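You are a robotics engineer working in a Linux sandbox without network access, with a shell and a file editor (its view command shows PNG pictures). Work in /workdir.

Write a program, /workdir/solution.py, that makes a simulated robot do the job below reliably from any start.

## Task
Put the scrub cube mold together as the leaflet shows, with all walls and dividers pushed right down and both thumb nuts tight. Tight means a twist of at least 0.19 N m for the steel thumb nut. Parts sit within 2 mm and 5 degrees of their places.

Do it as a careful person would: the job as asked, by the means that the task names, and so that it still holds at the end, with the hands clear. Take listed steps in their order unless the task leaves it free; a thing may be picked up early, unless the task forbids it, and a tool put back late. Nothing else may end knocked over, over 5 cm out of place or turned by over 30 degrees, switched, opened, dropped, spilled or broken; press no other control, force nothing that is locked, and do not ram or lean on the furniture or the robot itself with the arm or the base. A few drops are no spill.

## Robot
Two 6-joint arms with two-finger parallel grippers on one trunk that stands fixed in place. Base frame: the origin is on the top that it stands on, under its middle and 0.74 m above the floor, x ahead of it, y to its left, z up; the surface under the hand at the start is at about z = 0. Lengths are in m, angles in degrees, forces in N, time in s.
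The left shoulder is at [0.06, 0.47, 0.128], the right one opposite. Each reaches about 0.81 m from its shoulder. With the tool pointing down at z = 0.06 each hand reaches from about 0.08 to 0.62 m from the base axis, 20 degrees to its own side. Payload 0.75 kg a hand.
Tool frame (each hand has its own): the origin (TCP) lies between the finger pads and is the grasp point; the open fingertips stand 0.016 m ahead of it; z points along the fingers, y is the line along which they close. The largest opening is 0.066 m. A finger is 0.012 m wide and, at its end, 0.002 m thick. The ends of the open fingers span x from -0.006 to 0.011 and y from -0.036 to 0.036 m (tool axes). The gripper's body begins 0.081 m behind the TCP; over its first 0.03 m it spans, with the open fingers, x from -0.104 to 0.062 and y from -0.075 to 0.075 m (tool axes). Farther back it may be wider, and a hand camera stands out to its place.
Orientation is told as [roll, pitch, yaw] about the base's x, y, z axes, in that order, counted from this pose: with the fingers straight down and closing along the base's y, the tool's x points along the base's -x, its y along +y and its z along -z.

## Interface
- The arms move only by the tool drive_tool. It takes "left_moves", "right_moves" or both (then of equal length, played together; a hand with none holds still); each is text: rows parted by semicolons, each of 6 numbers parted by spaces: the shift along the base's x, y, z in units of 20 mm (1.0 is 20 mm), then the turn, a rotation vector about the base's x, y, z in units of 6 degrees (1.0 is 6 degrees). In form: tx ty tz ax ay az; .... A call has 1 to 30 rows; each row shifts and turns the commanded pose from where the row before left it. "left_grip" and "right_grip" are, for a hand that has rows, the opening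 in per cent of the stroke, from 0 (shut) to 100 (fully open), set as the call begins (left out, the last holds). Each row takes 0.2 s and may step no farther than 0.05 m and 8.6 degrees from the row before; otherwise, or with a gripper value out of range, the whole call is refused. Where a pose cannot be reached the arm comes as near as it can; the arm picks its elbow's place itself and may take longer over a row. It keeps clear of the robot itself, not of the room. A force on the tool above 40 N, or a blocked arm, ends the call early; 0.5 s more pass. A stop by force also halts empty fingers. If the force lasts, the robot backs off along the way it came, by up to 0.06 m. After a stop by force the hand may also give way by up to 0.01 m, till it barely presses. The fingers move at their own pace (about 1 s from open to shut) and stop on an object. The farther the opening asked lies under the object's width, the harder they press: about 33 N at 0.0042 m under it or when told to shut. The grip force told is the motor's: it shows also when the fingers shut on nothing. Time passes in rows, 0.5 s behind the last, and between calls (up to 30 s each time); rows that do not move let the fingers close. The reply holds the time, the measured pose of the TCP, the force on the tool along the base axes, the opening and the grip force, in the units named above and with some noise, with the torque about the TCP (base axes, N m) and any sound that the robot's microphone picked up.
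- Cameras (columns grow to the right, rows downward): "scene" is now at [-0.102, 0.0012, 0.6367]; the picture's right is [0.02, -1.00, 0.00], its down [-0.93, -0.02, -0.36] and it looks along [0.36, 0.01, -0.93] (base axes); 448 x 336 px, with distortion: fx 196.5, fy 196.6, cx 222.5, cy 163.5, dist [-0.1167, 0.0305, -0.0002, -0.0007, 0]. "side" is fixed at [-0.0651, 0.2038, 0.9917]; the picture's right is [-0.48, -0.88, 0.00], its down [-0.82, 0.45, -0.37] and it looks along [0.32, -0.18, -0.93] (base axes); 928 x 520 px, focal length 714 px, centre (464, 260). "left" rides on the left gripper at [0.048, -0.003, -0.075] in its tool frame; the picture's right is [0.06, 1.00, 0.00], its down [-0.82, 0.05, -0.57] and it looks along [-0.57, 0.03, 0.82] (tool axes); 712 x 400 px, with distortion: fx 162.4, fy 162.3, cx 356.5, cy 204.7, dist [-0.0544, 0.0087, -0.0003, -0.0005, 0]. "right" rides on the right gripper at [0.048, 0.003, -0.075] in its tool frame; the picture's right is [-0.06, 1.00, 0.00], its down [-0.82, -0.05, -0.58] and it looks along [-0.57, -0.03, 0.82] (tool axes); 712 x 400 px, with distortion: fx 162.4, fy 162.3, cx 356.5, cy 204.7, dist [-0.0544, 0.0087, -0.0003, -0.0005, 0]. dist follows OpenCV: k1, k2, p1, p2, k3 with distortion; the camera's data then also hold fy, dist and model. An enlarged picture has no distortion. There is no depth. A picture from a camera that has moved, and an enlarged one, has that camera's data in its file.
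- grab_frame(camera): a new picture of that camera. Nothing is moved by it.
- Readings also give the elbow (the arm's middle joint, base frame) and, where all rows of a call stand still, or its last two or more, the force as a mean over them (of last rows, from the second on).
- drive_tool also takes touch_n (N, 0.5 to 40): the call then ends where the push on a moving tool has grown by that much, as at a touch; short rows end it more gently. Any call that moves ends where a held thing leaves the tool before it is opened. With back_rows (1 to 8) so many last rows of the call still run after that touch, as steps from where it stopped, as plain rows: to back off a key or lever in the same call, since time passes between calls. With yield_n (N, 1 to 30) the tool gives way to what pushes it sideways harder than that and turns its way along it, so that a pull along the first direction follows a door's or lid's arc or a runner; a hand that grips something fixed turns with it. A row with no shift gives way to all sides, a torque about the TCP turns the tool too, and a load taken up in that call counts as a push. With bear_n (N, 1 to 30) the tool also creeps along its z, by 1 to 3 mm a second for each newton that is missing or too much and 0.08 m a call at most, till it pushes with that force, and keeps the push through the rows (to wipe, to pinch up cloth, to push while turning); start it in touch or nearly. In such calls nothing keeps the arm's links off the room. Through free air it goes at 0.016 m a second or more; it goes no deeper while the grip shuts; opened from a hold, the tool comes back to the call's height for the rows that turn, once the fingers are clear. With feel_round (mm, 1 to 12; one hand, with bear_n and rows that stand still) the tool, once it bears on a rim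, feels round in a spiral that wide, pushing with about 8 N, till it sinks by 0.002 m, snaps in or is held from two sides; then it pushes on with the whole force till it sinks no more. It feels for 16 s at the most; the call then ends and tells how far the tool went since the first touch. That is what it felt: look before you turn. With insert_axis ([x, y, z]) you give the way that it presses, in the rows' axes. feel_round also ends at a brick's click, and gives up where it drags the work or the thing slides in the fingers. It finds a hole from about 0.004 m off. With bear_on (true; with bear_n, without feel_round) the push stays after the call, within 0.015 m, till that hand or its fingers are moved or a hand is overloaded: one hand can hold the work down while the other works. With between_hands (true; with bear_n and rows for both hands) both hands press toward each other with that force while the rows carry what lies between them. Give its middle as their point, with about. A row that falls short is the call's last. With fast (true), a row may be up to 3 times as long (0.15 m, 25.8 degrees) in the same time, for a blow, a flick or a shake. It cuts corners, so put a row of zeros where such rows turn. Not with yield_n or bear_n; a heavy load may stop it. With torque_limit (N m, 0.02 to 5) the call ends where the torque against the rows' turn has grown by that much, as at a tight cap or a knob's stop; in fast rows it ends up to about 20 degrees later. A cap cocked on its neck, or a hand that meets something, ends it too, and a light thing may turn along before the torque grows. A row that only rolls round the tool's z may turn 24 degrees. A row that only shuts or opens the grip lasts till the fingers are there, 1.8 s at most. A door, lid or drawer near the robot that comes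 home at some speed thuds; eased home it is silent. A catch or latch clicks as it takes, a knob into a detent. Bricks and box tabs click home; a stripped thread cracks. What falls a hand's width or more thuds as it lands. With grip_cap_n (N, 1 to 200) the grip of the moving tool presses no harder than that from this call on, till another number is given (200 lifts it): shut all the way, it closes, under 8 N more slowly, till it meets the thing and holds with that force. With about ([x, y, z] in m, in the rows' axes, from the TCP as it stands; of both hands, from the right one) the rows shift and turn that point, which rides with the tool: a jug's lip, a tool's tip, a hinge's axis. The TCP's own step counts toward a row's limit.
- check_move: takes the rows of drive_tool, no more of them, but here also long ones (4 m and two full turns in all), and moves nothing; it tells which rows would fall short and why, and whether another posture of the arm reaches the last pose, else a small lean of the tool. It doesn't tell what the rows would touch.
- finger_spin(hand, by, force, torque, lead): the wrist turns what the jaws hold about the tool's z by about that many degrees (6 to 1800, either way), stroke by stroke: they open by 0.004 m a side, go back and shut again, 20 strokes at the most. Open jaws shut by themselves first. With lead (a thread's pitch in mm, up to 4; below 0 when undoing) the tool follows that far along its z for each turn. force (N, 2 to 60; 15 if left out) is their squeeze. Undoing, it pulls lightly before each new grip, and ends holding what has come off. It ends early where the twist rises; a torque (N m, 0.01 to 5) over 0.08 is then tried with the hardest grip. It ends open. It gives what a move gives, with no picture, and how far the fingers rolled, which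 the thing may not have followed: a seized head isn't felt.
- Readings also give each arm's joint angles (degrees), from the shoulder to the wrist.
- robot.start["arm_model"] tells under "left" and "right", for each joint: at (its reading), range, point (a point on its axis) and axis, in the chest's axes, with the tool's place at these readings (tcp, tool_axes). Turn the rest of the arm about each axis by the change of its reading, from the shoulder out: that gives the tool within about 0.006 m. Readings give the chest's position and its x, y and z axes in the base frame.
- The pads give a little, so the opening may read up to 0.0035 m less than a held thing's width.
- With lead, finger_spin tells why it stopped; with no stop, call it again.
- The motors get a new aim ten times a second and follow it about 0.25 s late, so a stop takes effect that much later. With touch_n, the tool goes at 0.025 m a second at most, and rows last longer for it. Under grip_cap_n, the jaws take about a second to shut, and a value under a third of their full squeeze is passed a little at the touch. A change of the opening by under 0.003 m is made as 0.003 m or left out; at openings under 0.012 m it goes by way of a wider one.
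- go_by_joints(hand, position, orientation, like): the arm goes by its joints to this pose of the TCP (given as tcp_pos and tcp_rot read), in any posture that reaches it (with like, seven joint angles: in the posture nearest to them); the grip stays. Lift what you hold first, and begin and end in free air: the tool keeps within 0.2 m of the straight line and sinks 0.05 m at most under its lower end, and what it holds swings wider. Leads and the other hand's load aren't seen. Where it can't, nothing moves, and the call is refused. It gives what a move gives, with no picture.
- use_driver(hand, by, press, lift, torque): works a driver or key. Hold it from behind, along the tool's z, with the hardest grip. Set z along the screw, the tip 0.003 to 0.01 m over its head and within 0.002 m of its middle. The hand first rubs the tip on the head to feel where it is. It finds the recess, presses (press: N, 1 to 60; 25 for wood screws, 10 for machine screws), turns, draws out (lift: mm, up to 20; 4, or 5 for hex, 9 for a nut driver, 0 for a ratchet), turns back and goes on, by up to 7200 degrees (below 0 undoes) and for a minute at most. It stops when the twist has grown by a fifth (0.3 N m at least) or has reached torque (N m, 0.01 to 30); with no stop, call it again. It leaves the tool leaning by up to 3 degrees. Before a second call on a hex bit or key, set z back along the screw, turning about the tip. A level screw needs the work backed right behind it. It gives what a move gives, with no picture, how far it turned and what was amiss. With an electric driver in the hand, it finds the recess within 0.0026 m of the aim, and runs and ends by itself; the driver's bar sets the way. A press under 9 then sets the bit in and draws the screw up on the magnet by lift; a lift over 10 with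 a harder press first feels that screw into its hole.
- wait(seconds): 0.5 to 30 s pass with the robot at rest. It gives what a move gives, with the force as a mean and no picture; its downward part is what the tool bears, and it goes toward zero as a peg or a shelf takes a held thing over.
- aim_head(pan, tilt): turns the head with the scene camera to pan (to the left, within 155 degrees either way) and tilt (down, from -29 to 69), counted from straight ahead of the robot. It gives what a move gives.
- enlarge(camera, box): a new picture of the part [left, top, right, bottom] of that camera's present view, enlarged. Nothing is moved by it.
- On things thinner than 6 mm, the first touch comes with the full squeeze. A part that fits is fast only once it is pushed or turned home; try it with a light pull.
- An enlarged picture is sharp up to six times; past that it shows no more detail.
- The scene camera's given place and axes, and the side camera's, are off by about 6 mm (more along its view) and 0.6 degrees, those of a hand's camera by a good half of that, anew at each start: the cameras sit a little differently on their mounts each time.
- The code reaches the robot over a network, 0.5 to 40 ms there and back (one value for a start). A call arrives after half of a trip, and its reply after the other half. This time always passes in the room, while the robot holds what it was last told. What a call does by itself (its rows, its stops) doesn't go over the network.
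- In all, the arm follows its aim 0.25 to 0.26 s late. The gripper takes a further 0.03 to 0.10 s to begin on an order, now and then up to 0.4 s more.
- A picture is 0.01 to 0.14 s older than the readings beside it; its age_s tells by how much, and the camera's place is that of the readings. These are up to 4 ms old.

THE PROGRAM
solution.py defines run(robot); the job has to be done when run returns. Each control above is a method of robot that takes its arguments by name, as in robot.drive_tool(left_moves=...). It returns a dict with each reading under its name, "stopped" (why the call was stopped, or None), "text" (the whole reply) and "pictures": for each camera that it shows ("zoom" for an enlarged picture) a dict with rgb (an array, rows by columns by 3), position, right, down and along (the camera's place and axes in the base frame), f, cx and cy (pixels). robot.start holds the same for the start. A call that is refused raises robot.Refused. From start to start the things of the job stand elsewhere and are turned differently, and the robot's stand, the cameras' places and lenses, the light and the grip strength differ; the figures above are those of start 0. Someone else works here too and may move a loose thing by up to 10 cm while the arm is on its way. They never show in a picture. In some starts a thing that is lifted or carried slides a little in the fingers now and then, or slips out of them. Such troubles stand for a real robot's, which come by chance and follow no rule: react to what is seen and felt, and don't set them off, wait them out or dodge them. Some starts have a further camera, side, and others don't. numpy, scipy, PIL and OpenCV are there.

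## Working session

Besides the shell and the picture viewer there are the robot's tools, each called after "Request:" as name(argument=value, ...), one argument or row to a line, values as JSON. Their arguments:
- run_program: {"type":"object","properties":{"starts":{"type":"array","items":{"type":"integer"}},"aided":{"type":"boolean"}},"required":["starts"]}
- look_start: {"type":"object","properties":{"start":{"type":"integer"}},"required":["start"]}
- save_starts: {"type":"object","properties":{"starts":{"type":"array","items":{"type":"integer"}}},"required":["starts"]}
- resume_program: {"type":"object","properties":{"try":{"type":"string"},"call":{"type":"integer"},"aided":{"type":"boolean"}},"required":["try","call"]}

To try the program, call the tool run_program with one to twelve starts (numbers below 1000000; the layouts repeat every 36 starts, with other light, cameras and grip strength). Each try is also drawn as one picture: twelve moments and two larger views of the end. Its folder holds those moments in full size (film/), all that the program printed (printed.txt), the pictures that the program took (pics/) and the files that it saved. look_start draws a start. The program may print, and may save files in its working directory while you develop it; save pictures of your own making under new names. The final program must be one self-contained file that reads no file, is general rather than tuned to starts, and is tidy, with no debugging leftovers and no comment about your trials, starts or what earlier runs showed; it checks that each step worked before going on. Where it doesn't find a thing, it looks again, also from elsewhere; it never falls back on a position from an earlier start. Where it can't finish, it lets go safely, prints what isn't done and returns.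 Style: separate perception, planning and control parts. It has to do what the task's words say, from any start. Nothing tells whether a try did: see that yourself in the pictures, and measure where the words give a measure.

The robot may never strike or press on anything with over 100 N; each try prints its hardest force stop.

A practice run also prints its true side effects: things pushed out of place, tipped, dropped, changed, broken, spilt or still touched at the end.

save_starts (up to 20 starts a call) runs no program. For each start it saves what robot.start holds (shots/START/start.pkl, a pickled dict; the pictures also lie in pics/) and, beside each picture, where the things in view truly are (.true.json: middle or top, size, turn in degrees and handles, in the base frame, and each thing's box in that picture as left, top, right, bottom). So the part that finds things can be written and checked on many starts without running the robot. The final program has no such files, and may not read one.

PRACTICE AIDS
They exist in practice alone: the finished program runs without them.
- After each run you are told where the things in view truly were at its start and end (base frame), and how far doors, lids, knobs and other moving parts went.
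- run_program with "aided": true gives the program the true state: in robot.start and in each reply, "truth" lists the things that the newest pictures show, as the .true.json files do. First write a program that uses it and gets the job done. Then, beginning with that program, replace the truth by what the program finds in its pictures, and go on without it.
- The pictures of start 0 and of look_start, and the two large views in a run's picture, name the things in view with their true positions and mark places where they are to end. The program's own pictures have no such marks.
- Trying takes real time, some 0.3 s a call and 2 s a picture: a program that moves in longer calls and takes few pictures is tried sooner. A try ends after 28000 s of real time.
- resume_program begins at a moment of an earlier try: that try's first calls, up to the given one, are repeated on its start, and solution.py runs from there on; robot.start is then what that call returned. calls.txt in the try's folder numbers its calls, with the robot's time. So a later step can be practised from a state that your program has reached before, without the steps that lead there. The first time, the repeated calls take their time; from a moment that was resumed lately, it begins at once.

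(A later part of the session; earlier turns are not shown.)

```bash
cd /workdir; cat src/10_geometry.py src/20_shapes.py src/25_paint.py
```

```text
"""Puts the scrub cube mold together in the leaflet's order: long walls, short walls, thumb nuts,
long dividers, short dividers.

Perception matches the edges of the kit's shapes in the pictures of the head and the hands.
Planning chooses the part, the arm and the grip. Control lowers each part by sight, presses or
screws it home, and has it looked at before the next one is fetched.
"""
import contextlib
import copy
import itertools

import cv2
import numpy as np
from scipy.ndimage import map_coordinates
from scipy.spatial import ConvexHull
from scipy.spatial.transform import Rotation

MM = 1e-3
DEG = np.pi / 180
X, Y, Z = np.eye(3)


# ======================================================================
# Geometry: poses are 4 x 4 matrices, small motions are [shift, turn]
# ======================================================================

def turn(vector):
    return Rotation.from_rotvec(vector).as_matrix()


def turn_vector(rotation):
    return Rotation.from_matrix(rotation).as_rotvec()


def turn_upright(direction):
    """The least rotation that makes the direction point up."""
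    axis = np.cross(direction, Z)
    return turn(unit(axis) * np.arctan2(norm(axis), direction[2]))


def pose(position=(0, 0, 0), rotation=np.eye(3)):
    result = np.eye(4)
    result[:3, :3], result[:3, 3] = rotation, position
    return result


def flat_pose(x, y, z, yaw=0.0):
    return pose((x, y, z), turn(Z * yaw))


def inverse(frame):
    return pose(-frame[:3, :3].T @ frame[:3, 3], frame[:3, :3].T)


def apply(frame, points):
    return np.asarray(points) @ frame[:3, :3].T + frame[:3, 3]


def shifted(frame, shift):
    return pose(frame[:3, 3] + shift, frame[:3, :3])


def motion(step, pivot):
    """The rigid motion that turns by step[3:] about pivot and shifts by step[:3]."""
    rotation = turn(step[3:])
    return pose(pivot - rotation @ pivot + step[:3], rotation)


def stepped(frame, step):
    return pose(frame[:3, 3] + step[:3], turn(step[3:]) @ frame[:3, :3])


def step_between(start, goal):
    return np.r_[goal[:3, 3] - start[:3, 3], turn_vector(goal[:3, :3] @ start[:3, :3].T)]


def norm(vector):
    return float(np.linalg.norm(vector))


def unit(vectors):
    return vectors / np.maximum(np.linalg.norm(vectors, axis=-1, keepdims=True), 1e-12)


def heading(vector):
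    return float(np.arctan2(vector[1], vector[0]))


def wrap(angle):
    return (angle + np.pi) % (2 * np.pi) - np.pi


def spread(shift_mm, turn_deg, axes=np.eye(3)):
    """Square root of the covariance of a small motion, from deviations along the given axes."""
    result = np.zeros((6, 6))
    result[:3, :3] = axes * (np.ones(3) * shift_mm * MM)
    result[3:, 3:] = axes * (np.ones(3) * turn_deg * DEG)
    return result


DOWNWARD = np.diag([-1.0, 1.0, -1.0])


def downward(position, yaw):
    """A hand with its fingers straight down; its camera is on the side opposite to yaw."""
    return pose(position, turn(Z * yaw) @ DOWNWARD)


# ======================================================================
# The kit: shapes in their own frames (x along, y across, z up)
# ======================================================================

class Shape:
    """Edges to match in pictures and convex solids that hide things. Built in mm, kept in m."""

    def __init__(self, name, size):
        self.name = name
        self.size = np.array(size, float) * MM
        self.thin = size[1] < 5
        self.edges = np.zeros((0, 4, 3))      # two ends, then the normals of the two faces
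        self.paints = []
        self.rods = []                        # upright cylinders: centre, radius, low, high, paint
        self.solids = []                      # half spaces [normal, offset]
        self.hulls = []

    def add_edge(self, a, b, normal_a, normal_b, paint):
        edge = [np.multiply(a, MM), np.multiply(b, MM), normal_a, normal_b]
        self.edges = np.concatenate([self.edges, [edge]])
        self.paints.append(paint)

    def add_solid(self, corners):
        corners = np.array(corners, float) * MM
        self.solids.append(np.unique(ConvexHull(corners).equations.round(7), axis=0))
        self.hulls.append(corners)

    def add_box(self, xs, ys, zs):
        self.add_solid(list(itertools.product(xs, ys, zs)))

    def add_prism(self, outline, low, high, paint, axes=np.eye(3), ribs=True, rims=(0, 1)):
        """Edges of an anticlockwise outline drawn out along the third of the axes."""
        points = np.array(outline, float)
        along = unit(np.roll(points, -1, 0) - points)
        normals = np.c_[along[:, 1], -along[:, 0]] @ axes[:2]
        points = points @ axes[:2]
        for i, a in enumerate(points):
            b = points[(i + 1) % len(points)]
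            for rim in rims:
                lift = axes[2] * (low, high)[rim]
                self.add_edge(a + lift, b + lift, normals[i], axes[2] * (2 * rim - 1), paint)
            if ribs:
                self.add_edge(a + axes[2] * low, a + axes[2] * high, normals[i - 1], normals[i], paint)

    def add_rod(self, x, y, radius, low, high, paint):
        self.rods.append((np.array([x, y, 0]) * MM, radius * MM, low * MM, high * MM, paint))
        self.add_solid([(*p, z) for p in circle(x, y, radius - 0.2, 10) for z in (low, high)])

    def add_hole(self, x, y, radius, z):
        """The mouth of a hole, in the top or the underside."""
        self.add_prism(circle(x, y, radius, 12), z, z, "hole", ribs=False, rims=(int(z > 0),))
        self.edges[-12:, 2] = -self.edges[-12:, 3]


def circle(x, y, radius, count):
    """A polygon whose sides touch the circle at their middles."""
    angles = np.arange(count) * 2 * np.pi / count
    return [x, y] + radius / np.cos(np.pi / count) * np.c_[np.cos(angles), np.sin(angles)]


def rectangle(length, width):
    return np.array([(-1, -1), (1, -1), (1, 1), (-1, 1)]) * [length / 2, width / 2]


def wall_shape(name, size, grooves, paint):
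    """A wall whose grooves (middle, width, depth) open toward -y."""
    shape = Shape(name, size)
    x, y, z = np.array(size) / 2
    outline, ends = [(-x, -y)], [-x]
    for middle, width, depth in grooves:
        a, b = middle - width / 2, middle + width / 2
        outline += [(a, -y), (a, depth - y), (b, depth - y), (b, -y)]
        ends += [a, b]
    shape.add_prism(outline + [(x, -y), (x, y), (-x, y)], -z, z, paint)
    shape.add_box((-x, x), (grooves[0][2] - y, y), (-z, z))
    for span in np.reshape(ends + [x], (-1, 2)):
        shape.add_box(span, (-y, y), (-z, z))
    return shape


def divider_shape(name, length, slots, slots_up, paint):
    shape = Shape(name, (length, 3, 44))
    x, z, side = length / 2, 22, 1 if slots_up else -1
    notches, ends = [], [-x]
    for middle in slots:
        a, b = middle - 1.9, middle + 1.9
        mouth, throat = side * z, side * (z - 2)
        notches += [(a - 0.8, mouth), (a, throat), (a, 0), (b, 0), (b, throat), (b + 0.8, mouth)]
        ends += [a, b]
    foot = [(-x, 1.5 - z), (1.5 - x, -z)] + ([] if slots_up else notches) + [(x - 1.5, -z), (x, 1.5 - z)]
    top = [(x, z)] + (notches[::-1] if slots_up else []) + [(-x, z)]
    shape.add_prism(foot + top, -1.5, 1.5, paint, axes=np.array([X, Z, -Y]))
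    shape.add_box((-x, x), (-1.5, 1.5), (0, -side * z))
    for span in np.reshape(ends + [x], (-1, 2)):
        shape.add_box(span, (-1.5, 1.5), (-z, z))
    return shape


def long_wall_shape():
    grooves = [(-74.5, 12.8, 5), (-35, 3.8, 5), (0, 3.8, 5), (35, 3.8, 5), (74.5, 12.8, 5)]
    shape = wall_shape("long wall", (187.8, 23.9, 39.9), grooves, "pine")
    for z in (-19.95, 19.95):
        shape.add_hole(17.5, 3, 3.5, z)
    return shape


def nut_shape():
    shape = Shape("thumb nut", (26, 26, 16))
    shape.add_rod(0, 0, 12.7, -2, 7.3, "knurl")
    shape.add_rod(0, 0, 7.5, -8, -2, "knurl")
    shape.add_prism(circle(0, 0, 12.35, 32), 8, 8, "steel", ribs=False, rims=(1,))
    for radius, z in ((12.35, -2), (7.2, -8)):
        shape.add_prism(circle(0, 0, radius, 24), z, z, "steel", ribs=False, rims=(0,))
        shape.edges[-24:, 2] = -Z
    for z in (-8, 8):
        shape.add_hole(0, 0, 3, z)
    return shape


def base_shape():
    """The mold base; its origin is the middle of its foot."""
    shape = Shape("mold base", (200, 160, 68))
    shape.add_prism(rectangle(199.8, 159.8), 2.3, 15.05, "slate")
    shape.add_box((-99.9, 99.9), (-79.9, 79.9), (2.3, 15))
    shape.add_prism(rectangle(176.3, 101.55), 15.5, 19.5, "liner", ribs=False, rims=(1,))
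    shape.add_box((-88, 88), (-50.7, 50.7), (14, 19.3))
    for side in (1, -1):
        shape.add_rod(17.5 * side, 66 * side, 3, 15.5, 66.5, "stud")
    return shape


def board_shape():
    """The parts board; its origin is the middle of its top."""
    shape = Shape("parts board", (680, 270, 9))
    shape.add_prism(rectangle(679.4, 269.4), -9, -0.3, "maple", ribs=False, rims=(1,))
    shape.add_box((-339.7, 339.7), (-134.7, 134.7), (-9, -1.5))
    return shape


def finger_shape(opening):
    """The outline of both fingertips as the hand's camera sees it, in the tool's frame."""
    shape = Shape("fingers", (0, 0, 0))
    for side in (1, -1):
        outline = np.array([(13.1, 8.4, -4.5), (9.5, 0.3, 14), (9, 0, 16.5), (-1.9, 0, 16.5), (-12.1, 2.8, -13.5)])
        outline[:, 1] = side * (outline[:, 1] + opening / MM / 2)
        shape.add_edge(outline[0], outline[1], X - Z, X + 2 * Z, "finger")
        for a, b in zip(outline[2:], outline[3:]):
            shape.add_edge(a, b, -side * Y, Z - X, "finger")
    return shape


def hand_shape(opening):
    """What the gripper hides, in the tool's frame."""
    shape, half = Shape("hand", (0, 0, 0)), opening / MM / 2
    for side in (1, -1):
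        tip = itertools.product((-3, 10), side * (half + np.array([-0.7, 2.5])), [17.5])
        knuckle = itertools.product((-23, 23), side * (half + np.array([3.5, 26])), [-42])
        shape.add_solid([*tip, *knuckle])
        shape.add_box((-34, 30), (side * (half + 3.5), side * (half + 32)), (-81, -38))
    shape.add_box((-104, 40), (-75, 75), (-140, -77))
    return shape


LONG_WALL = long_wall_shape()
SHORT_WALL = wall_shape("short wall", (111, 11.8, 35.9), [(-17.5, 3.9, 3.9), (17.5, 3.9, 3.9)], "walnut")
LONG_DIVIDER = divider_shape("long divider", 144, (-35, 0, 35), True, "teal")
SHORT_DIVIDER = divider_shape("short divider", 111, (-17.5, 17.5), False, "pink")
NUT = nut_shape()
BASE = base_shape()
BOARD = board_shape()
PAD = np.array([3.5, 0, 13.5]) * MM      # where the fingertips pinch, in the tool's frame


def mistakable_turns(part):
    """No turn, and the half turns that keep a part's outline but not its grooves, slots or hole."""
    lying = abs(part.pose[2, 2]) < 0.95
    axes = {LONG_WALL: [Z, X, Y], SHORT_WALL: [Z], NUT: [X]}.get(part.shape, [X] if lying else [])
    return [pose(rotation=turn(np.pi * axis)) for axis in (0 * Z, *axes)]


class Body:
    """A shape at a pose in the room."""

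    def __init__(self, shape, at):
        self.shape, self.pose = shape, at

    @property
    def centre(self):
        return self.pose[:3, 3]

    def corners(self):
        return apply(self.pose, np.concatenate(self.shape.hulls))

    def covers(self, points, margin=0.0):
        """Which points lie over or under the body."""
        return np.all(np.abs(apply(inverse(self.pose), points)[..., :2]) < self.shape.size[:2] / 2 + margin, axis=-1)

    def depths(self, points):
        """How deep the points lie in the body; less than zero outside it."""
        local = np.c_[apply(inverse(self.pose), points), np.ones(len(points))]
        return np.max([-(local @ solid.T).max(1) for solid in self.shape.solids], axis=0)


class Kit:
    """What is known of the base, the board and the parts."""

    def __init__(self, base, board):
        self.base, self.board, self.loose = base, board, []
        self.placed = {}      # part: its seat on the base

    def mold(self):
        return [self.base, *self.placed]

    def bodies(self, but=()):
        return [body for body in self.mold() + self.loose if body not in but]

    def place(self, part, seat):
        self.loose.remove(part)
        self.placed[part] = seat

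    def ground(self, points):
        """Points of the table, lifted onto the board and the mold, without those where the leaflet stands."""
        on_board = apply(inverse(self.board.pose), points)
        points = points[(on_board[:, 1] < BOARD.size[1] / 2) | (np.abs(on_board[:, 0]) > 0.2)]
        tops = {self.board: BOARD.size[2], self.base: BOARD.size[2] + 0.0195}
        tops.update({part: part.corners()[:, 2].max() for part in self.placed})
        return points + np.max([top * body.covers(points) for body, top in tops.items()], axis=0)[:, None] * Z

    def settle(self, part):
        """Takes a part that seems to stand nearly level on the board or the table to do just that."""
        foot = part.centre[2] - part.shape.size[2] / 2
        for level in (0, BOARD.size[2]):
            if part.pose[2, 2] > np.cos(3 * DEG) and abs(foot - level) < 2.5 * MM:
                set_level([part], level + part.shape.size[2] / 2, part.centre)


def set_level(bodies, height, pivot):
    """Tips and lifts the bodies together till the first stands upright with its centre at the height."""
    tip = motion(np.r_[0, 0, 0, np.cross(bodies[0].pose[:3, 2], Z)], pivot)
    tip[2, 3] += height - apply(tip, bodies[0].centre)[2]
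    for body in bodies:
        body.pose = tip @ body.pose


# ======================================================================
# Perception: colours
# ======================================================================

PAINTS = {      # ranges of redness, blueness and brightness
    "pine": ((0.0, 0.42), (-0.55, -0.2), (50, 235)),
    "walnut": ((0.12, 0.45), (-0.42, -0.04), (25, 160)),
    "teal": ((-1.0, -0.12), (-0.18, 0.08), (30, 235)),
    "pink": ((0.03, 0.8), (-0.1, 0.1), (45, 250)),
    "steel": ((-0.05, 0.12), (-0.12, 0.05), (80, 255)),
    "knurl": ((-0.05, 0.22), (-0.3, 0.05), (40, 255)),
    "stud": ((-0.05, 0.22), (-0.3, 0.05), (25, 255)),
    "hole": ((-0.1, 0.5), (-0.6, 0.1), (0, 150)),
    "slate": ((-0.05, 0.2), (-0.23, 0.08), (15, 150)),
    "liner": ((-0.05, 0.22), (-0.22, 0.05), (60, 255)),
    "maple": ((-0.02, 0.18), (-0.28, -0.02), (110, 255)),
    "finger": ((-0.15, 0.25), (-0.25, 0.15), (0, 110)),
}
PAINT_NAMES, PAINT_RANGES = list(PAINTS), np.array(list(PAINTS.values()))
BALANCED_PAINTS = {      # the same for the scene camera, once the board's colour is made a light grey
    BOARD: ((-0.02, 0.04), (-0.05, 0.03), (180, 225)),
    BASE: ((-0.03, 0.06), (0.06, 0.16), (45, 125)),
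    LONG_WALL: ((0.08, 0.33), (-0.32, -0.14), (65, 205)),
    SHORT_WALL: ((0.1, 0.35), (-0.2, 0.01), (35, 115)),
    NUT: ((-0.04, 0.07), (0.04, 0.14), (110, 190)),
    LONG_DIVIDER: ((-0.8, -0.25), (-0.05, 0.15), (45, 160)),
    SHORT_DIVIDER: ((0.28, 0.6), (0.04, 0.22), (65, 180)),
}


def tints(rgb):
    """Redness and blueness (log ratios to green) and brightness."""
    logs = np.log(rgb + 20)
    return np.stack([logs[..., 0] - logs[..., 1], logs[..., 2] - logs[..., 1], rgb.mean(-1)], -1)


def likeness(rgb, ranges):
    """From 1 for colours within the ranges to 0 for those well outside."""
    seen, ranges = tints(rgb), np.array(ranges)
    outside = (seen - np.clip(seen, ranges[..., 0], ranges[..., 1])) / [0.06, 0.06, 25]
    return np.exp(-0.5 * (outside ** 2).sum(-1))
```

```bash
cd /workdir; cat src/30_edges.py src/42_sight.py
```

```text
# ======================================================================
# Perception: matching the edges of known shapes in pictures
# ======================================================================

CONFIRMED = 0.68      # the share of its edges by which a thing counts as seen


class View:
    """An enlarged (pinhole) picture and the pose of its camera."""

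    def __init__(self, picture, at=None):
        self.image = cv2.GaussianBlur(np.asarray(picture["rgb"], np.float32), (0, 0), 0.7)
        self.f, self.centre = picture["f"], np.array([picture["cx"], picture["cy"]])
        self.pose = camera_pose(picture) if at is None else at
        self.size = np.array(self.image.shape[1::-1])

    def project(self, points):
        local = apply(inverse(self.pose), points)
        depth = np.maximum(local[..., 2], 1e-3)
        return local[..., :2] / depth[..., None] * self.f + self.centre, depth

    def shows(self, pixels, margin=3):
        return np.all((pixels >= margin) & (pixels <= self.size - 1 - margin), axis=-1)

    def colours(self, pixels):
        """Colours at a two-dimensional array of pixels."""
        return cv2.remap(self.image, pixels.astype(np.float32), None, cv2.INTER_LINEAR,
                         borderMode=cv2.BORDER_REPLICATE)


def camera_pose(picture):
    axes = np.array([picture["right"], picture["down"], picture["along"]], float).T
    return pose(picture["position"], turn(turn_vector(axes)))


def enlarged(robot, camera, lens, points, most=5.0):
    """A new view through the lens, enlarged to take in points given in the camera's frame."""
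    size = np.array(np.shape(lens["rgb"])[1::-1])
    flat = np.clip(points[:, :2] / np.maximum(points[:, 2:], 1e-3), -1.6, 1.6)
    k1, k2 = lens.get("dist", (0, 0))[:2]
    squared = (flat ** 2).sum(1, keepdims=True)
    pixels = np.clip(flat * (1 + k1 * squared + k2 * squared ** 2) * lens["f"] + [lens["cx"], lens["cy"]], 0, size)
    half = size / 2 * np.clip(np.max((np.ptp(pixels, axis=0) + 12) / size), 1 / most, 0.8)
    centre = np.clip((pixels.min(0) + pixels.max(0)) / 2, half, size - half)
    box = [round(float(edge), 2) for edge in (*(centre - half), *(centre + half))]
    return View(robot.enlarge(camera=camera, box=box)["pictures"]["zoom"])


def hidden(eye, points, body, margin):
    """Which points the body, grown by margin, hides from the eye. What is right by the eye hides nothing."""
    to_body = inverse(body.pose)
    eye = apply(to_body, eye)
    rays = apply(to_body, points) - eye
    nearest = 0.03 / np.linalg.norm(rays, axis=1, keepdims=True)
    result = np.zeros(len(points), bool)
    for solid in body.shape.solids:
        rate = rays @ solid[:, :3].T
        rate[np.abs(rate) < 1e-12] = 1e-12
        crossing = (margin - solid[:, 3] - solid[:, :3] @ eye) / rate
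        enter = np.where(rate < 0, np.maximum(crossing, nearest), nearest).max(1)
        leave = np.where(rate > 0, crossing, 1).min(1)
        result |= enter < leave
    return result


def edges_facing(body, eye):
    """Ends, outward direction (zero on a crease) and paint of the edges turned to the eye."""
    shape, eye = body.shape, apply(inverse(body.pose), eye)
    a, b, first, second = shape.edges.transpose(1, 0, 2)
    sight = unit(eye - (a + b) / 2)
    facing_first, facing_second = (sight * first).sum(1), (sight * second).sum(1)
    outward = np.where((facing_first * facing_second < 0)[:, None], first + second, 0)
    paints = np.array([PAINT_NAMES.index(paint) for paint in shape.paints])
    holes = paints == PAINT_NAMES.index("hole")
    outward[holes] = np.cross(unit(b - a), second)[holes]
    edges = [np.c_[a, b, outward, paints][np.maximum(facing_first * ~holes, facing_second) > 0.05]]
    for centre, radius, low, high, paint in shape.rods:
        toward = (eye - centre) * [1, 1, 0]
        for side in (1, -1) if norm(toward) > 1.5 * radius else ():
            out = turn(Z * side * np.arccos(radius / norm(toward))) @ unit(toward)
            foot = centre + out * radius
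            edges.append([np.r_[foot + Z * low, foot + Z * high, out, PAINT_NAMES.index(paint)]])
    a, b, outward, paints = np.split(np.concatenate(edges), [3, 6, 9], axis=1)
    return apply(body.pose, a), apply(body.pose, b), outward @ body.pose[:3, :3].T, paints[:, 0].astype(int)


class Probes:
    """Points on the edges that a view should show, each with the edges found across it."""
    CHOICES = 5

    def __init__(self, view, bodies, others, reach):
        self.view = view
        self.place(bodies, others)
        if len(self.points):
            self.search(int(reach))
        else:
            self.offsets = self.weights = np.zeros((0, self.CHOICES))

    def along_edges(self, body, owner):
        a, b, outward, paints = edges_facing(body, self.view.pose[:3, 3])
        fractions = np.linspace(0, 1, 33)
        pixels, depth = self.view.project(a[:, None] + fractions[:, None] * (b - a)[:, None])
        inside = self.view.shows(pixels, -60) & (depth > 0.02)
        lengths = np.linalg.norm(np.diff(pixels, axis=1), axis=2) * (inside[:, 1:] & inside[:, :-1])
        total = lengths.sum(1)
        rounded = np.isin(paints, [PAINT_NAMES.index("hole"), PAINT_NAMES.index("steel")])
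        counts = np.where(rounded, total > 1, np.round(0.85 * np.sqrt(total)) * (total > 4)).astype(int)
        edge = np.repeat(np.arange(len(a)), counts)
        rank = np.arange(len(edge)) - (counts.cumsum() - counts)[edge]
        way = (total.cumsum() - total)[edge] + (rank + 0.5) * total[edge] / counts[edge]
        share = np.interp(way, np.r_[0, lengths.cumsum()], np.arange(lengths.size + 1) / 32) - edge
        points = a[edge] + share[:, None] * (b - a)[edge]
        return np.c_[points, unit(b - a)[edge], outward[edge], paints[edge], np.full(len(edge), owner)]

    def place(self, bodies, others):
        view = self.view
        rows = np.concatenate([self.along_edges(body, owner) for owner, body in enumerate(bodies)])
        rows = rows[view.shows(view.project(rows[:, :3])[0], 4)]
        for body in list(others) + list(bodies):
            rows = rows[~hidden(view.pose[:3, 3], rows[:, :3], body, MM if body in others else -0.05 * MM)]
        self.points = rows[:, :3]
        self.paints, self.owners = rows[:, 9].astype(int), rows[:, 10].astype(int)
        self.pixels, depth = view.project(self.points)
        along = unit(view.project(self.points + rows[:, 3:6] * 1e-4)[0] - self.pixels)
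        self.normals = along[:, ::-1] * [1, -1]
        slant = -((self.pixels - self.view.centre) * self.normals).sum(1) / view.f
        self.rates = np.c_[self.normals, slant] @ view.pose[:3, :3].T * (view.f / depth)[:, None]
        outward = (self.rates * rows[:, 6:9]).sum(1)
        self.on_outline = outward != 0
        self.normals[outward < 0] *= -1
        self.rates[outward < 0] *= -1

    def search(self, reach):
        steps = np.arange(-reach - 4, reach + 5)
        line = self.pixels[:, None] + steps[:, None] * self.normals[:, None]
        along = (self.normals[:, ::-1] * [1, -1])[:, None]
        colour = sum(self.view.colours(line + along * k) for k in (-2, -0.7, 0.7, 2)) / 4
        change = np.zeros(colour.shape[:2])
        change[:, 1:-1] = np.linalg.norm(colour[:, 2:] - colour[:, :-2], axis=2)
        before, at, after = change[:, 3:-5], change[:, 4:-4], change[:, 5:-3]
        peak = (at > before) & (at >= after) & self.view.shows(line[:, 4:-4], 2)
        offsets = steps[4:-4] + 0.5 * (before - after) / np.minimum(before - 2 * at + after, -1e-6)
        sharp = at - 0.7 * np.minimum(change[:, 1:-7], change[:, 7:-1])
        strength = np.maximum(sharp, 0) / (colour[:, 4:-4].mean(2) + 60)
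        weights = peak * strength ** 2 / (strength ** 2 + 0.06 ** 2)
        best = np.argsort(-weights, axis=1)[:, :2 * self.CHOICES]
        row = np.arange(len(best))[:, None]
        weights = weights[row, best] * self.paint_match(colour[row, best + 2], colour[row, best + 6])
        offsets = np.where(weights > 0, offsets[row, best], 0)
        best = np.argsort(-weights, axis=1)[:, :self.CHOICES]
        self.offsets, self.weights = offsets[row, best], weights[row, best]

    def paint_match(self, inner, outer):
        inner, outer = (likeness(colour, PAINT_RANGES[self.paints, None]) for colour in (inner, outer))
        match = np.where(self.on_outline[:, None], inner * (1 - 0.4 * outer), 0.8 * np.maximum(inner, outer))
        return 0.1 + 0.9 * match

    def jacobian(self, pivot):
        return np.c_[self.rates, np.cross(self.points - pivot, self.rates)]


class Freedom:
    """A rigid motion about pivot, likely within root, that some views and bodies may share."""

    def __init__(self, members, pivot, root):
        self.members, self.pivot, self.root = list(members), np.array(pivot), root


def on_surface(bodies, shift_mm, turn_deg, tilt_deg=0.0):
    """The freedom to slide together on a level surface."""
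    return Freedom(bodies, bodies[0].centre, spread([shift_mm, shift_mm, 0], [tilt_deg, tilt_deg, turn_deg]))


class Match:
    """One guess of how views and bodies have moved, and how well the pictures bear it out.
    The state holds six numbers for each freedom, then one for how far outlines seem swollen."""

    def __init__(self, views, bodies, others, freedoms, state, reach):
        self.bodies, self.freedoms, self.state = bodies, freedoms, state
        self.moved = {thing: copy.copy(thing) for thing in views + bodies + others}
        steps = [freedom.root @ part for freedom, part in zip(freedoms, state[:-1].reshape(-1, 6))]
        for freedom, step in zip(freedoms, steps):
            for member in freedom.members:
                self.moved[member].pose = motion(step, freedom.pivot) @ self.moved[member].pose
        shown, hiding = ([self.moved[body] for body in group] for group in (bodies, others))
        self.found = shown[0]
        self.probes = [Probes(self.moved[view], shown, hiding, reach) for view in views]
        self.rates = np.block([[self.rate(view, probes, freedom, step) for freedom, step in zip(freedoms, steps)]
                               + [0.4 * probes.on_outline[:, None]] for view, probes in zip(views, self.probes)])
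        self.offsets = np.concatenate([p.offsets for p in self.probes]) - self.rates[:, -1:] * state[-1]
        self.weights = np.concatenate([p.weights for p in self.probes])
        self.owners = np.concatenate([p.owners for p in self.probes])
        self.count = len(self.owners)
        self.agreement = self.nearness(state[None], 1.2)[0].max(1)
        self.support = self.support_of(*bodies)
        self.score = self.agreement.sum() - 0.15 * self.count - 0.5 * state @ state

    def rate(self, view, probes, freedom, step):
        sense = np.array([(body in freedom.members) - (view in freedom.members) for body in self.bodies])
        return probes.jacobian(freedom.pivot + step[:3]) @ freedom.root * sense[probes.owners, None]

    def nearness(self, states, blur):
        misses = self.offsets - ((states - self.state) @ self.rates.T)[..., None]
        return self.weights * np.exp(-0.5 * np.minimum((misses / blur) ** 2, 40))

    def scores(self, states, blur):
        return self.nearness(states, blur).max(2).sum(1) - 0.5 * (states ** 2).sum(1)

    def improved(self, states, blurs):
        """Expectation maximisation of several states at once, on the edges found here."""
        for blur in blurs:
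            shares = self.nearness(states, blur)
            shares /= shares.sum(2, keepdims=True) + 0.25
            trust, pull = shares.sum(2), (shares * self.offsets).sum(2)
            noise = max(blur, 1.4) ** 2
            normal = (self.rates.T * trust[:, None]) @ self.rates / noise + np.eye(len(self.state))
            right = pull @ self.rates / noise - self.state
            states = self.state + np.linalg.solve(normal, right[..., None])[..., 0]
        return states

    def promising(self, reach, count):
        """The few best distinct states within reach, from a broad search."""
        blur = max(1.5, reach / 8)
        states = np.random.default_rng(0).normal(size=(int(50 * reach), len(self.state))) * 1.15
        states[0] = states[:, -1] = 0
        scores = np.concatenate([self.scores(chunk, blur) for chunk in np.array_split(states, 16)])
        states = self.improved(states[np.argsort(-scores)[:24]], np.geomspace(blur, 1.2, 7))
        scores = self.scores(states, 1.3)
        chosen = []
        for index in np.argsort(-scores):
            apart = all(np.percentile(np.abs(self.rates @ (states[index] - s)), 90) > 2 for s in chosen)
            if apart and (not chosen or scores[index] > 0.7 * scores.max()):
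                chosen.append(states[index])
        return chosen[:count]

    def support_of(self, *bodies):
        """The share of these bodies' edges in view that the pictures confirm."""
        mine = np.isin(self.owners, [self.bodies.index(body) for body in bodies])
        return float(np.minimum(self.agreement[mine] / 0.35, 1).sum() / max(mine.sum(), 12))

    def covariance(self, freedom):
        information = (self.rates.T * np.minimum(2 * self.agreement, 1)) @ self.rates + np.eye(len(self.state))
        first = 6 * self.freedoms.index(freedom)
        return freedom.root @ np.linalg.inv(information)[first:first + 6, first:first + 6] @ freedom.root.T

    def adopt(self):
        for thing, moved in self.moved.items():
            thing.pose = moved.pose


def match_edges(views, bodies, others, freedoms, guesses=3):
    """The motions within the freedoms that lay the bodies on the pictures; others only hide."""
    def at(state, reach):
        return Match(views, bodies, others, freedoms, state, reach)

    first = at(np.zeros(6 * len(freedoms) + 1), 5)
    if first.count < 8:
        return first
    reach = float(np.clip(2.8 * np.percentile(np.linalg.norm(first.rates, axis=1), 85), 6, 70))
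    results = []
    for state in at(first.state, reach).promising(reach, guesses) if guesses else [first.state]:
        for near, blurs in ((8, (2.5, 1.8, 1.3, 1.0)), (5, (1.2, 0.9, 0.7, 0.7))):
            state = at(state, near).improved(state[None], blurs)[0]
        results.append(at(state, 5))
    return max(results, key=lambda result: result.score)


def first_confirmed(matches, good=0.8):
    """Adopts the first good match, or else the best one if it is confirmed."""
    best = None
    for match in matches:
        if best is None or match.support > best.support + 0.02:
            best = match
        if best.support > good:
            break
    if best.support > CONFIRMED:
        best.adopt()
    return best.support > CONFIRMED


# ======================================================================
# Perception: close looks with the hands' cameras
# ======================================================================

def wide_view(arm):
    return arm.picture(apply(arm.hand, [(0.085, 0, 0.04), (-0.1, 0, 0)]))


def measure_fingers(arm):
    """Corrects the camera's place on the hand by where it sees the fingertips."""
    shape = finger_shape(arm.opening)
    view = arm.picture(apply(arm.hand, shape.edges[:, 0]), 3)
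    fingers = Body(shape, arm.hand)
    loose = Freedom([fingers], fingers.centre, spread([2.5, 2.5, 4], 0.3, view.pose[:3, :3]))
    match = match_edges([view], [fingers], [], [loose])
    if match.support > CONFIRMED:
        arm.mount = inverse(match.moved[fingers].pose) @ view.pose
    return match.support > CONFIRMED


def measure_hand(arm, kit):
    """Tells the arm's calibration where the hand is against the base and the board."""
    view, hand = wide_view(arm), arm.body()
    hand_loose = Freedom([view, hand], hand.centre, arm.calibration.doubt(arm.joints))
    match = match_edges([view], [kit.base, kit.board], kit.loose + [hand],
                        [hand_loose, on_surface([kit.board], 0.3, 0.05)])
    if match.support > CONFIRMED:
        match.adopt()
        arm.calibration.learn(arm.joints, hand.pose, match.covariance(hand_loose))
    return match.support > CONFIRMED


def squared(hold):
    """The hold nearest to this one in which the part lies flat between the pads."""
    across = hold[:3, np.argmax(np.abs(hold[1, :3]))]
    hold = motion(np.r_[0, 0, 0, np.cross(across * np.sign(across[1]), Y)], PAD) @ hold
    return shifted(hold, -Y * hold[1, 3])


def side_views(watchers, hands, kit, part):
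    """Other cameras' views of a part over the mold, as far as the mold confirms where those cameras are."""
    def confirmed(view):
        return first_confirmed(match_edges([view], kit.mold(), kit.loose + hands,
                                           [Freedom([view], kit.base.centre, spread(shift, 0.4))]) for shift in (3, 8))

    views = [watcher.picture(np.concatenate([kit.base.corners(), part.corners()]), 6) for watcher in watchers]
    return list(filter(confirmed, views))


def measure_hold(arm, kit, views):
    """Measures how the part sits in the fingers; it may have slid or swivelled."""
    hand, part = arm.body(), arm.part
    pad, axes = apply(hand.pose, PAD), hand.pose[:3, :3]

    def fit(doubt_mm, sunk_mm=0, swivel_deg=0):
        slip = motion(np.r_[-Z * sunk_mm * MM, axes[:, 1] * swivel_deg * DEG], pad)
        part.pose = slip @ hand.pose @ arm.steady_hold
        root = spread([doubt_mm, 0.5, doubt_mm], [0.7, 1.3 * doubt_mm, 0.6], axes)
        return match_edges(views, [part], [hand, *kit.placed], [Freedom([part], pad, root)])

    best = fit(0.7)
    for sunk, swivel in ((0, 0), (7, 0), (14, 0), (0, 12), (0, -12), (0, 26), (0, -26)):
        if best.support < (0.82 if swivel else 0.9 if sunk else 0.96):
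            slid = fit(3.5, sunk, swivel)
            best = slid if slid.support > best.support + 0.04 else best
    if best.support > CONFIRMED:
        arm.hold = inverse(hand.pose) @ best.found.pose
        change = step_between(arm.steady_hold, squared(arm.hold))
        if norm(change[:3]) > 1.2 * MM or norm(change[3:]) > 1.2 * DEG:
            arm.steady_hold = squared(arm.hold)
    arm.load()
    return best.support > CONFIRMED


def measure_mold(arm, kit, view):
    """Measures the mold, with all that sits in it, against the hand."""
    hand, mold = arm.body(), kit.mold()
    others = kit.loose + [hand]
    set_level(mold, kit.board.centre[2], hand.centre)
    return first_confirmed(
        match_edges([view], mold, others, [Freedom(mold, hand.centre, spread([shift, shift, 0.9], [0.3, 0.3, angle]))])
        for shift, angle in ((1, 0.4), (4, 3)))


def measure_play(arm, kit, view):
    """Measures where each placed part sits within its play."""
    for part, place in kit.placed.items():
        part.pose = kit.base.pose @ place
    mold = kit.mold()
    freedoms = [on_surface([part], 0.35, 0.12, 0.1) for part in kit.placed]
    freedoms.append(Freedom(mold, arm.hand[:3, 3], spread(0.5, 0.2)))
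    match = match_edges([view], mold, kit.loose + [arm.body()], freedoms, guesses=0)
    match.adopt()
    return match


def close_view(arm, part, margin):
    return arm.picture(np.concatenate([part.corners() + side * margin for side in (X, -X, Y, -Y)]), 4)


def match_part(views, part, others, shift_mm, turn_deg):
    """shift_mm and turn_deg are the doubts along the part's own axes."""
    root = spread(shift_mm, turn_deg, part.pose[:3, :3])
    return match_edges(views, [part], others, [Freedom([part], part.centre, root)])


def measure_part(views, part, others, shift_mm, turn_deg):
    return first_confirmed(match_part(views, part, others, np.multiply(shift_mm, scale), np.multiply(turn_deg, scale))
                           for scale in (1, 2))


def is_other_way_round(views, part, others):
    """Whether a half turn of the part fits the views clearly better; if so, its pose is put right."""
    turned = [Body(part.shape, part.pose @ flip) for flip in mistakable_turns(part)]
    matches = [match_part(views, body, others, 2.5, 2) for body in turned]
    best = max(matches, key=lambda match: match.support)
    if best.support < max(matches[0].support + 0.06, CONFIRMED):
        return False
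    part.pose = best.found.pose
    return True
```

```bash
cd /workdir; cat src/40_survey.py
```

```text
# ======================================================================
# Perception: finding things with the scene camera
# ======================================================================

WORK_AREA = ((-0.1, 0.62), (-0.5, 0.65))
ON_ITS_SIDE = turn(X * np.pi / 2)


def outline_contrast(view, painted, centres, half_axes, margin):
    """For boxes at the centres: how much more of the paint lies just inside their outlines than just outside."""
    pixels, depth = view.project(centres)
    spans = view.project(centres[:, None] + half_axes)[0] - pixels[:, None]
    normals = unit(spans[..., ::-1] * [1, -1])
    middles = np.sign((normals @ spans.transpose(0, 2, 1)).round(6)) @ spans
    rim = middles[:, :, None] + np.linspace(-0.8, 0.8, 5)[:, None] * spans[:, :, None]
    outward = (normals * (margin * view.f / depth)[:, None, None])[:, :, None]
    contrast = 0
    for side, sense in itertools.product((1, -1), repeat=2):
        spots = (pixels[:, None, None] + side * (rim - sense * outward)).reshape(len(centres), -1, 2)
        contrast += sense * cv2.remap(painted, spots.astype(np.float32), None, cv2.INTER_LINEAR)
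    weights = np.sqrt(np.linalg.norm(spans, axis=2))
    return (contrast.reshape(-1, 3, 5).mean(2) * weights).sum(1) / (2 * weights.sum(1))


def table_grid(spacing):
    return np.stack(np.meshgrid(*(np.arange(*span, spacing) for span in WORK_AREA), [0.0]), -1).reshape(-1, 3)


def board_colour(view, base):
    around = apply(base.pose, np.c_[circle(0, 0, 0.115, 24), np.zeros(24)])
    return np.percentile(view.colours(view.project(around)[0][None])[0], 70, axis=0)


def paint_map(view, shape, board_rgb):
    balanced = (view.image + 20) / (board_rgb + 20) * 220 - 20
    return likeness(balanced, BALANCED_PAINTS[shape]).astype(np.float32) ** 4


def dimmed(view, painted, bodies, share):
    """The paint, with only that share of it left where known bodies are seen."""
    shares = np.ones_like(painted)
    for body in bodies:
        cv2.fillConvexPoly(shares, cv2.convexHull(view.project(body.corners())[0].astype(np.int32)), share)
    return shares * painted


def values_at(view, image, points):
    """The values of a one-channel image where the view shows the points."""
    return map_coordinates(image, view.project(points)[0].T[::-1], order=1, mode="nearest")


def paint_around(view, painted, points, radius):
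    pixels, depth = view.project(points)
    around = cv2.GaussianBlur(painted, (0, 0), radius * view.f / np.median(depth))
    return values_at(view, around, points) * view.shows(pixels)


def most_painted(view, painted, points, radius, most):
    """Indices of the points that have the most paint around them."""
    amount = paint_around(view, painted, points, radius)
    return np.argsort(-amount)[:np.clip(np.sum(amount > 0.12), 1, most)]


def paint_patches(view, painted, size, rests, ground, count):
    """The likeliest poses of a box of that size and paint, resting on the ground in one of the given ways."""
    margin, found = 0.035 * size[0], []
    yaws = np.arange(0, 180, 4) * DEG
    for rest in rests:
        centres = ground(table_grid(margin)) + Z * (np.abs(rest[2]) @ size / 2)
        centres = centres[most_painted(view, painted, centres, 0.3 * np.median(size), 5500)]
        rotations = [turn(Z * yaw) @ rest for yaw in yaws]
        scores = np.array([outline_contrast(view, painted, centres, (r * size / 2).T, margin) for r in rotations])
        for _ in range(count):
            yaw, spot = np.unravel_index(scores.argmax(), scores.shape)
            found.append((scores[yaw, spot], pose(centres[spot], rotations[yaw])))
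            scores[:, np.all(np.abs((centres - centres[spot]) @ rotations[yaw]) < size / 2 + 0.012, axis=1)] = 0
    return [at for score, at in sorted(found, key=lambda entry: -entry[0])[:count] if score > 0.15]


def base_guesses(view, painted, size_mm, above_foot_mm):
    """Poses of the base on the board, from the paint of a slab of it."""
    size, low = np.array(size_mm) * MM, above_foot_mm * MM
    patches = paint_patches(view, painted, size, [np.eye(3)], lambda grid: grid + Z * (BOARD.size[2] + low), 3)
    return [shifted(at, -Z * (low + size[2] / 2)) for at in patches]


def nut_guesses(paints, ground, count):
    """Poses of nuts, from spots that the views show darker than all round them, best with the paint there."""
    tops, scores, found = ground(table_grid(2 * MM)) + Z * NUT.size[2], 0, []
    for view, painted in paints.items():
        brightness = view.image.mean(2) + 20
        ring = [tops + [x, y, 0] for x, y in circle(0, 0, 5.5 * MM, 8)]
        darkness = 1 - values_at(view, brightness, tops) / np.min([values_at(view, brightness, r) for r in ring], 0)
        paint = np.sort([values_at(view, painted, r) for r in ring], axis=0)[:3].mean(0)
        scores = scores + np.clip(darkness, 0, 0.3) * (0.3 + paint)
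    while len(found) < count and scores.max() > 0.01:
        top = tops[scores.argmax()]
        found.append(pose(top - Z * NUT.size[2] / 2))
        scores[np.linalg.norm(tops - top, axis=1) < 0.02] = 0
    return found


def tumbled_guesses(paints, size, board, count):
    """Poses of a box that lies anyhow over the board, from its paint in several views, by a random search."""
    def scores(centres, rotations, margin):
        half_axes = (rotations * size / 2).transpose(0, 2, 1)
        return sum(outline_contrast(view, painted, centres, half_axes, margin) for view, painted in paints.items())

    random, grid, kept, tries = np.random.default_rng(0), table_grid(0.008), 200, 30
    grid = np.concatenate([grid[board.covers(grid, 0.02)] + Z * height for height in np.arange(0.01, 0.1, 0.008)])
    chances = sum(paint_around(view, painted, grid, 0.012) for view, painted in paints.items()) ** 4 + 1e-9
    centres = random.choice(grid, 30000, p=chances / chances.sum())
    rotations = Rotation.from_quat(random.normal(size=(len(centres), 4))).as_matrix()
    best = np.argsort(-scores(centres, rotations, 0.01))[:kept]
    for scale in np.geomspace(1, 0.15, 16):
        steps = random.normal(size=(kept, tries, 6)) * np.linspace(0, scale, tries)[:, None]
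        centres = (centres[best, None] + 0.012 * steps[..., :3]).reshape(-1, 3)
        rotations = np.repeat(rotations[best], tries, 0) @ turn(steps[..., 3:].reshape(-1, 3) * [0.6, 0.25, 0.25])
        fits = scores(centres, rotations, 0.002 + 0.006 * scale)
        best = np.arange(kept) * tries + fits.reshape(kept, tries).argmax(1)
    found = []
    for index in best[np.argsort(-fits[best])]:
        at = pose(centres[index], rotations[index] @ turn(X * np.pi * (rotations[index][2, 2] < 0)))
        if all(np.abs(np.diag(apart)).min() < np.cos(14 * DEG) or norm(apart[:3, 3]) > 0.012
               for apart in (inverse(other) @ at for other in found)):
            found.append(at)
    return found[:count]


def part_guesses(paints, overview, shape, kit, count):
    """Poses at which to look for so many parts, the likeliest first."""
    if shape is NUT:
        return nut_guesses(paints, kit.ground, 2 * count + 6)
    alike = [body for body in kit.bodies() if body.shape is shape or (shape, body.shape) == (SHORT_WALL, LONG_WALL)]
    unknown = dimmed(overview, paints[overview], alike, 0)
    level = paint_patches(overview, unknown, shape.size, [np.eye(3), ON_ITS_SIDE], kit.ground, 2 * count + 6)
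    if len(paints) == 1:
        return level
    paints = {view: dimmed(view, painted, alike, 0.5) for view, painted in paints.items()}
    return tumbled_guesses(paints, shape.size, kit.board, 4 + 3 * count) + level


def board_guesses(view, painted, base):
    """Poses of the board, with its y toward its far edge: squarely under the base, or where its paint is."""
    painted = cv2.morphologyEx(painted, cv2.MORPH_OPEN, np.ones((5, 5)))
    painted = cv2.morphologyEx(np.pad(painted, 40), cv2.MORPH_CLOSE, np.ones((71, 71)))[40:-40, 40:-40]
    patches = paint_patches(view, painted, BOARD.size, [np.eye(3)], lambda grid: grid, 1)
    tops = [base.pose] + [shifted(at, Z * BOARD.size[2] / 2) for at in patches]
    return [at @ flat_pose(x, y, 0, np.pi * (at[0, 1] < 0))
            for at in tops for x, y in itertools.product((0, 0.033, -0.033), repeat=2)]


class Survey:
    """Finds the kit from the head: by colour in a wide picture, then by edges in close ones."""
    AIMS = ((15, 62), (45, 66), (-20, 62))

    def __init__(self, robot):
        self.robot, self.correction = robot, np.eye(4)
        self.aim = self.lens = self.board_rgb = None

    def picture(self, points, most=6.0):
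        view = enlarged(self.robot, "scene", self.lens, apply(inverse(camera_pose(self.lens)), points), most)
        view.pose = view.pose @ self.correction
        return view

    def overviews(self):
        """A wide picture from one aim of the head after another."""
        for aim in self.AIMS:
            if aim != self.aim:
                self.robot.aim_head(pan=aim[0], tilt=aim[1])
                self.aim, self.lens = aim, self.robot.grab_frame(camera="scene")["pictures"]["scene"]
            yield self.picture(apply(camera_pose(self.lens), [Z]), 1.7)

    def painted(self, view, shape):
        return paint_map(view, shape, self.board_rgb)

    def find_kit(self):
        """Finds the base by its bright liner, the board under it, and by them the camera's true height and tilt."""
        for overview in self.overviews():
            for at in base_guesses(overview, (overview.image.min(2) / 255) ** 2, (176, 101, 1), 18.5):
                base = Body(BASE, at)
                close = self.picture(base.corners(), 5)
                if first_confirmed([match_edges([close], [base], [], [on_surface([base], 6, 3)])]):
                    board = self.find_board(base, overview)
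                    if board and self.correct_camera([overview, close], base, board):
                        return Kit(base, board)
        return None

    def find_board(self, base, overview):
        self.board_rgb = board_colour(overview, base)
        boards = [Body(BOARD, at) for at in board_guesses(overview, self.painted(overview, BOARD), base)]
        matches = [match_edges([overview], [board], [], [on_surface([board], 14, 2.5)]) for board in boards]
        return max(matches, key=lambda match: match.support).found if matches else None

    def correct_camera(self, views, base, board):
        camera = Freedom(views, base.centre, spread(0, [0.8, 0.8, 0]))
        camera.root[:3, 2] = 0.012 * unit(views[0].pose[:3, 3] - base.centre)
        match = match_edges(views, [base, board], [], [camera, on_surface([base], 1, 0.4), on_surface([board], 3, 0.5)])
        if match.support_of(board) < 0.6:
            return False
        match.adopt()
        self.correction = inverse(camera_pose(self.lens)) @ views[0].pose
        return True

    def find_mold(self, kit):
        """Finds the base again, with all that sits in it."""
        mold, last = kit.mold(), kit.base.pose
        for overview in self.overviews():
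            for at in [last] + base_guesses(overview, self.painted(overview, BASE), (200, 160, 15), 0):
                move = at @ flat_pose(0, 0, 0, np.pi * (at[:3, 0] @ last[:3, 0] < 0)) @ inverse(last)
                twins = [Body(body.shape, move @ body.pose) for body in mold]
                view = self.picture(twins[0].corners(), 5)
                if first_confirmed([match_edges([view], twins, [], [on_surface(twins, 6, 3)])]):
                    for body, twin in zip(mold, twins):
                        body.pose = twin.pose
                    first_confirmed([match_edges([overview], [kit.board], mold, [on_surface([kit.board], 3, 1)])])
                    return True
        return False

    def examine(self, shape, guess, others, more_views):
        """The best match of the part near the guess: resting level or not, and either way round."""
        view, matches = self.picture(Body(shape, guess).corners()), []
        on_edge, axes = shape.thin and guess[2, 2] > 0.99, turn(Z * heading(guess[:3, 0]))
        level = spread([3, 3, 0.3], [1.2 if on_edge else 0.2, 0.2, 3], axes)
        free = spread(3, [1.2 if on_edge else 5, 5, 5], axes)
        free[:3, 2] = 0.012 * unit(view.pose[:3, 3] - guess[:3, 3])
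        for flip, root in itertools.product(mistakable_turns(Body(shape, guess)), (level, free)):
            part = Body(shape, guess @ flip)
            match = match_edges([view, *more_views], [part], others, [Freedom([part], part.centre, root)])
            unusual = int(root is free) + (part.pose[2, 2] < -0.5)
            matches.append((match.support - 0.03 * unusual, match))
        return max(matches, key=lambda entry: entry[0])[1]

    def find_parts(self, kit, shape, count, hints=(), more_views=()):
        """Finds that many loose parts of a shape anew; hints are poses worth a look.
        With more views, from the hands, it also finds a part that has tumbled."""
        earlier = [part for part in kit.loose if part.shape is shape]
        kit.loose = [part for part in kit.loose if part not in earlier]
        others, matches, found = kit.bodies(), [], []
        for overview in self.overviews():
            paints = {view: paint_map(view, shape, board_colour(view, kit.base)) for view in more_views}
            paints[overview] = self.painted(overview, shape)
            guesses = [*hints, *part_guesses(paints, overview, shape, kit, count)]
            for tried, guess in enumerate(guesses, 1):
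                matches.append(self.examine(shape, guess, others, more_views))
                found = distinct_parts(matches, kit)[:count]
                if tried >= max(len(guesses) - 6, 2 * count) and len(found) == count and found[-1].support > 0.8:
                    break
            if len(found) == count:
                break
        kit.loose += [likelier_way_up(match.found, kit.board, earlier) for match in found]


def likelier_way_up(part, board, earlier):
    """A short wall on its side looks the same either way up. It is taken to point as it did
    before it fell or, if that is not known, to have fallen away from the board."""
    top = part.pose[:3, 2]
    if part.shape is SHORT_WALL and abs(top[2]) < 0.7:
        before = min(earlier, key=lambda other: norm(other.centre - part.centre), default=None)
        if (part.pose[:3, 0] @ before.pose[:3, 0] if before else top @ (part.centre - board.centre)) < 0:
            part.pose = part.pose @ pose(rotation=turn(Y * np.pi))
    return part


def distinct_parts(matches, kit):
    """The confirmed matches, best first, leaving out those that would stand in a better one or in a placed part."""
    found, taken = [], list(kit.placed)
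    for match in sorted(matches, key=lambda candidate: -candidate.support):
        part = match.found
        room = part.shape.size / 2 + 0.008
        clashes = [np.all(np.abs(apply(inverse(a.pose), b.centre)) < room)
                   for other in taken if other.shape is part.shape for a, b in ((part, other), (other, part))]
        if match.support > CONFIRMED + 0.04 and match.count > 24 and not any(clashes):
            found.append(match)
            taken.append(part)
    return found
```

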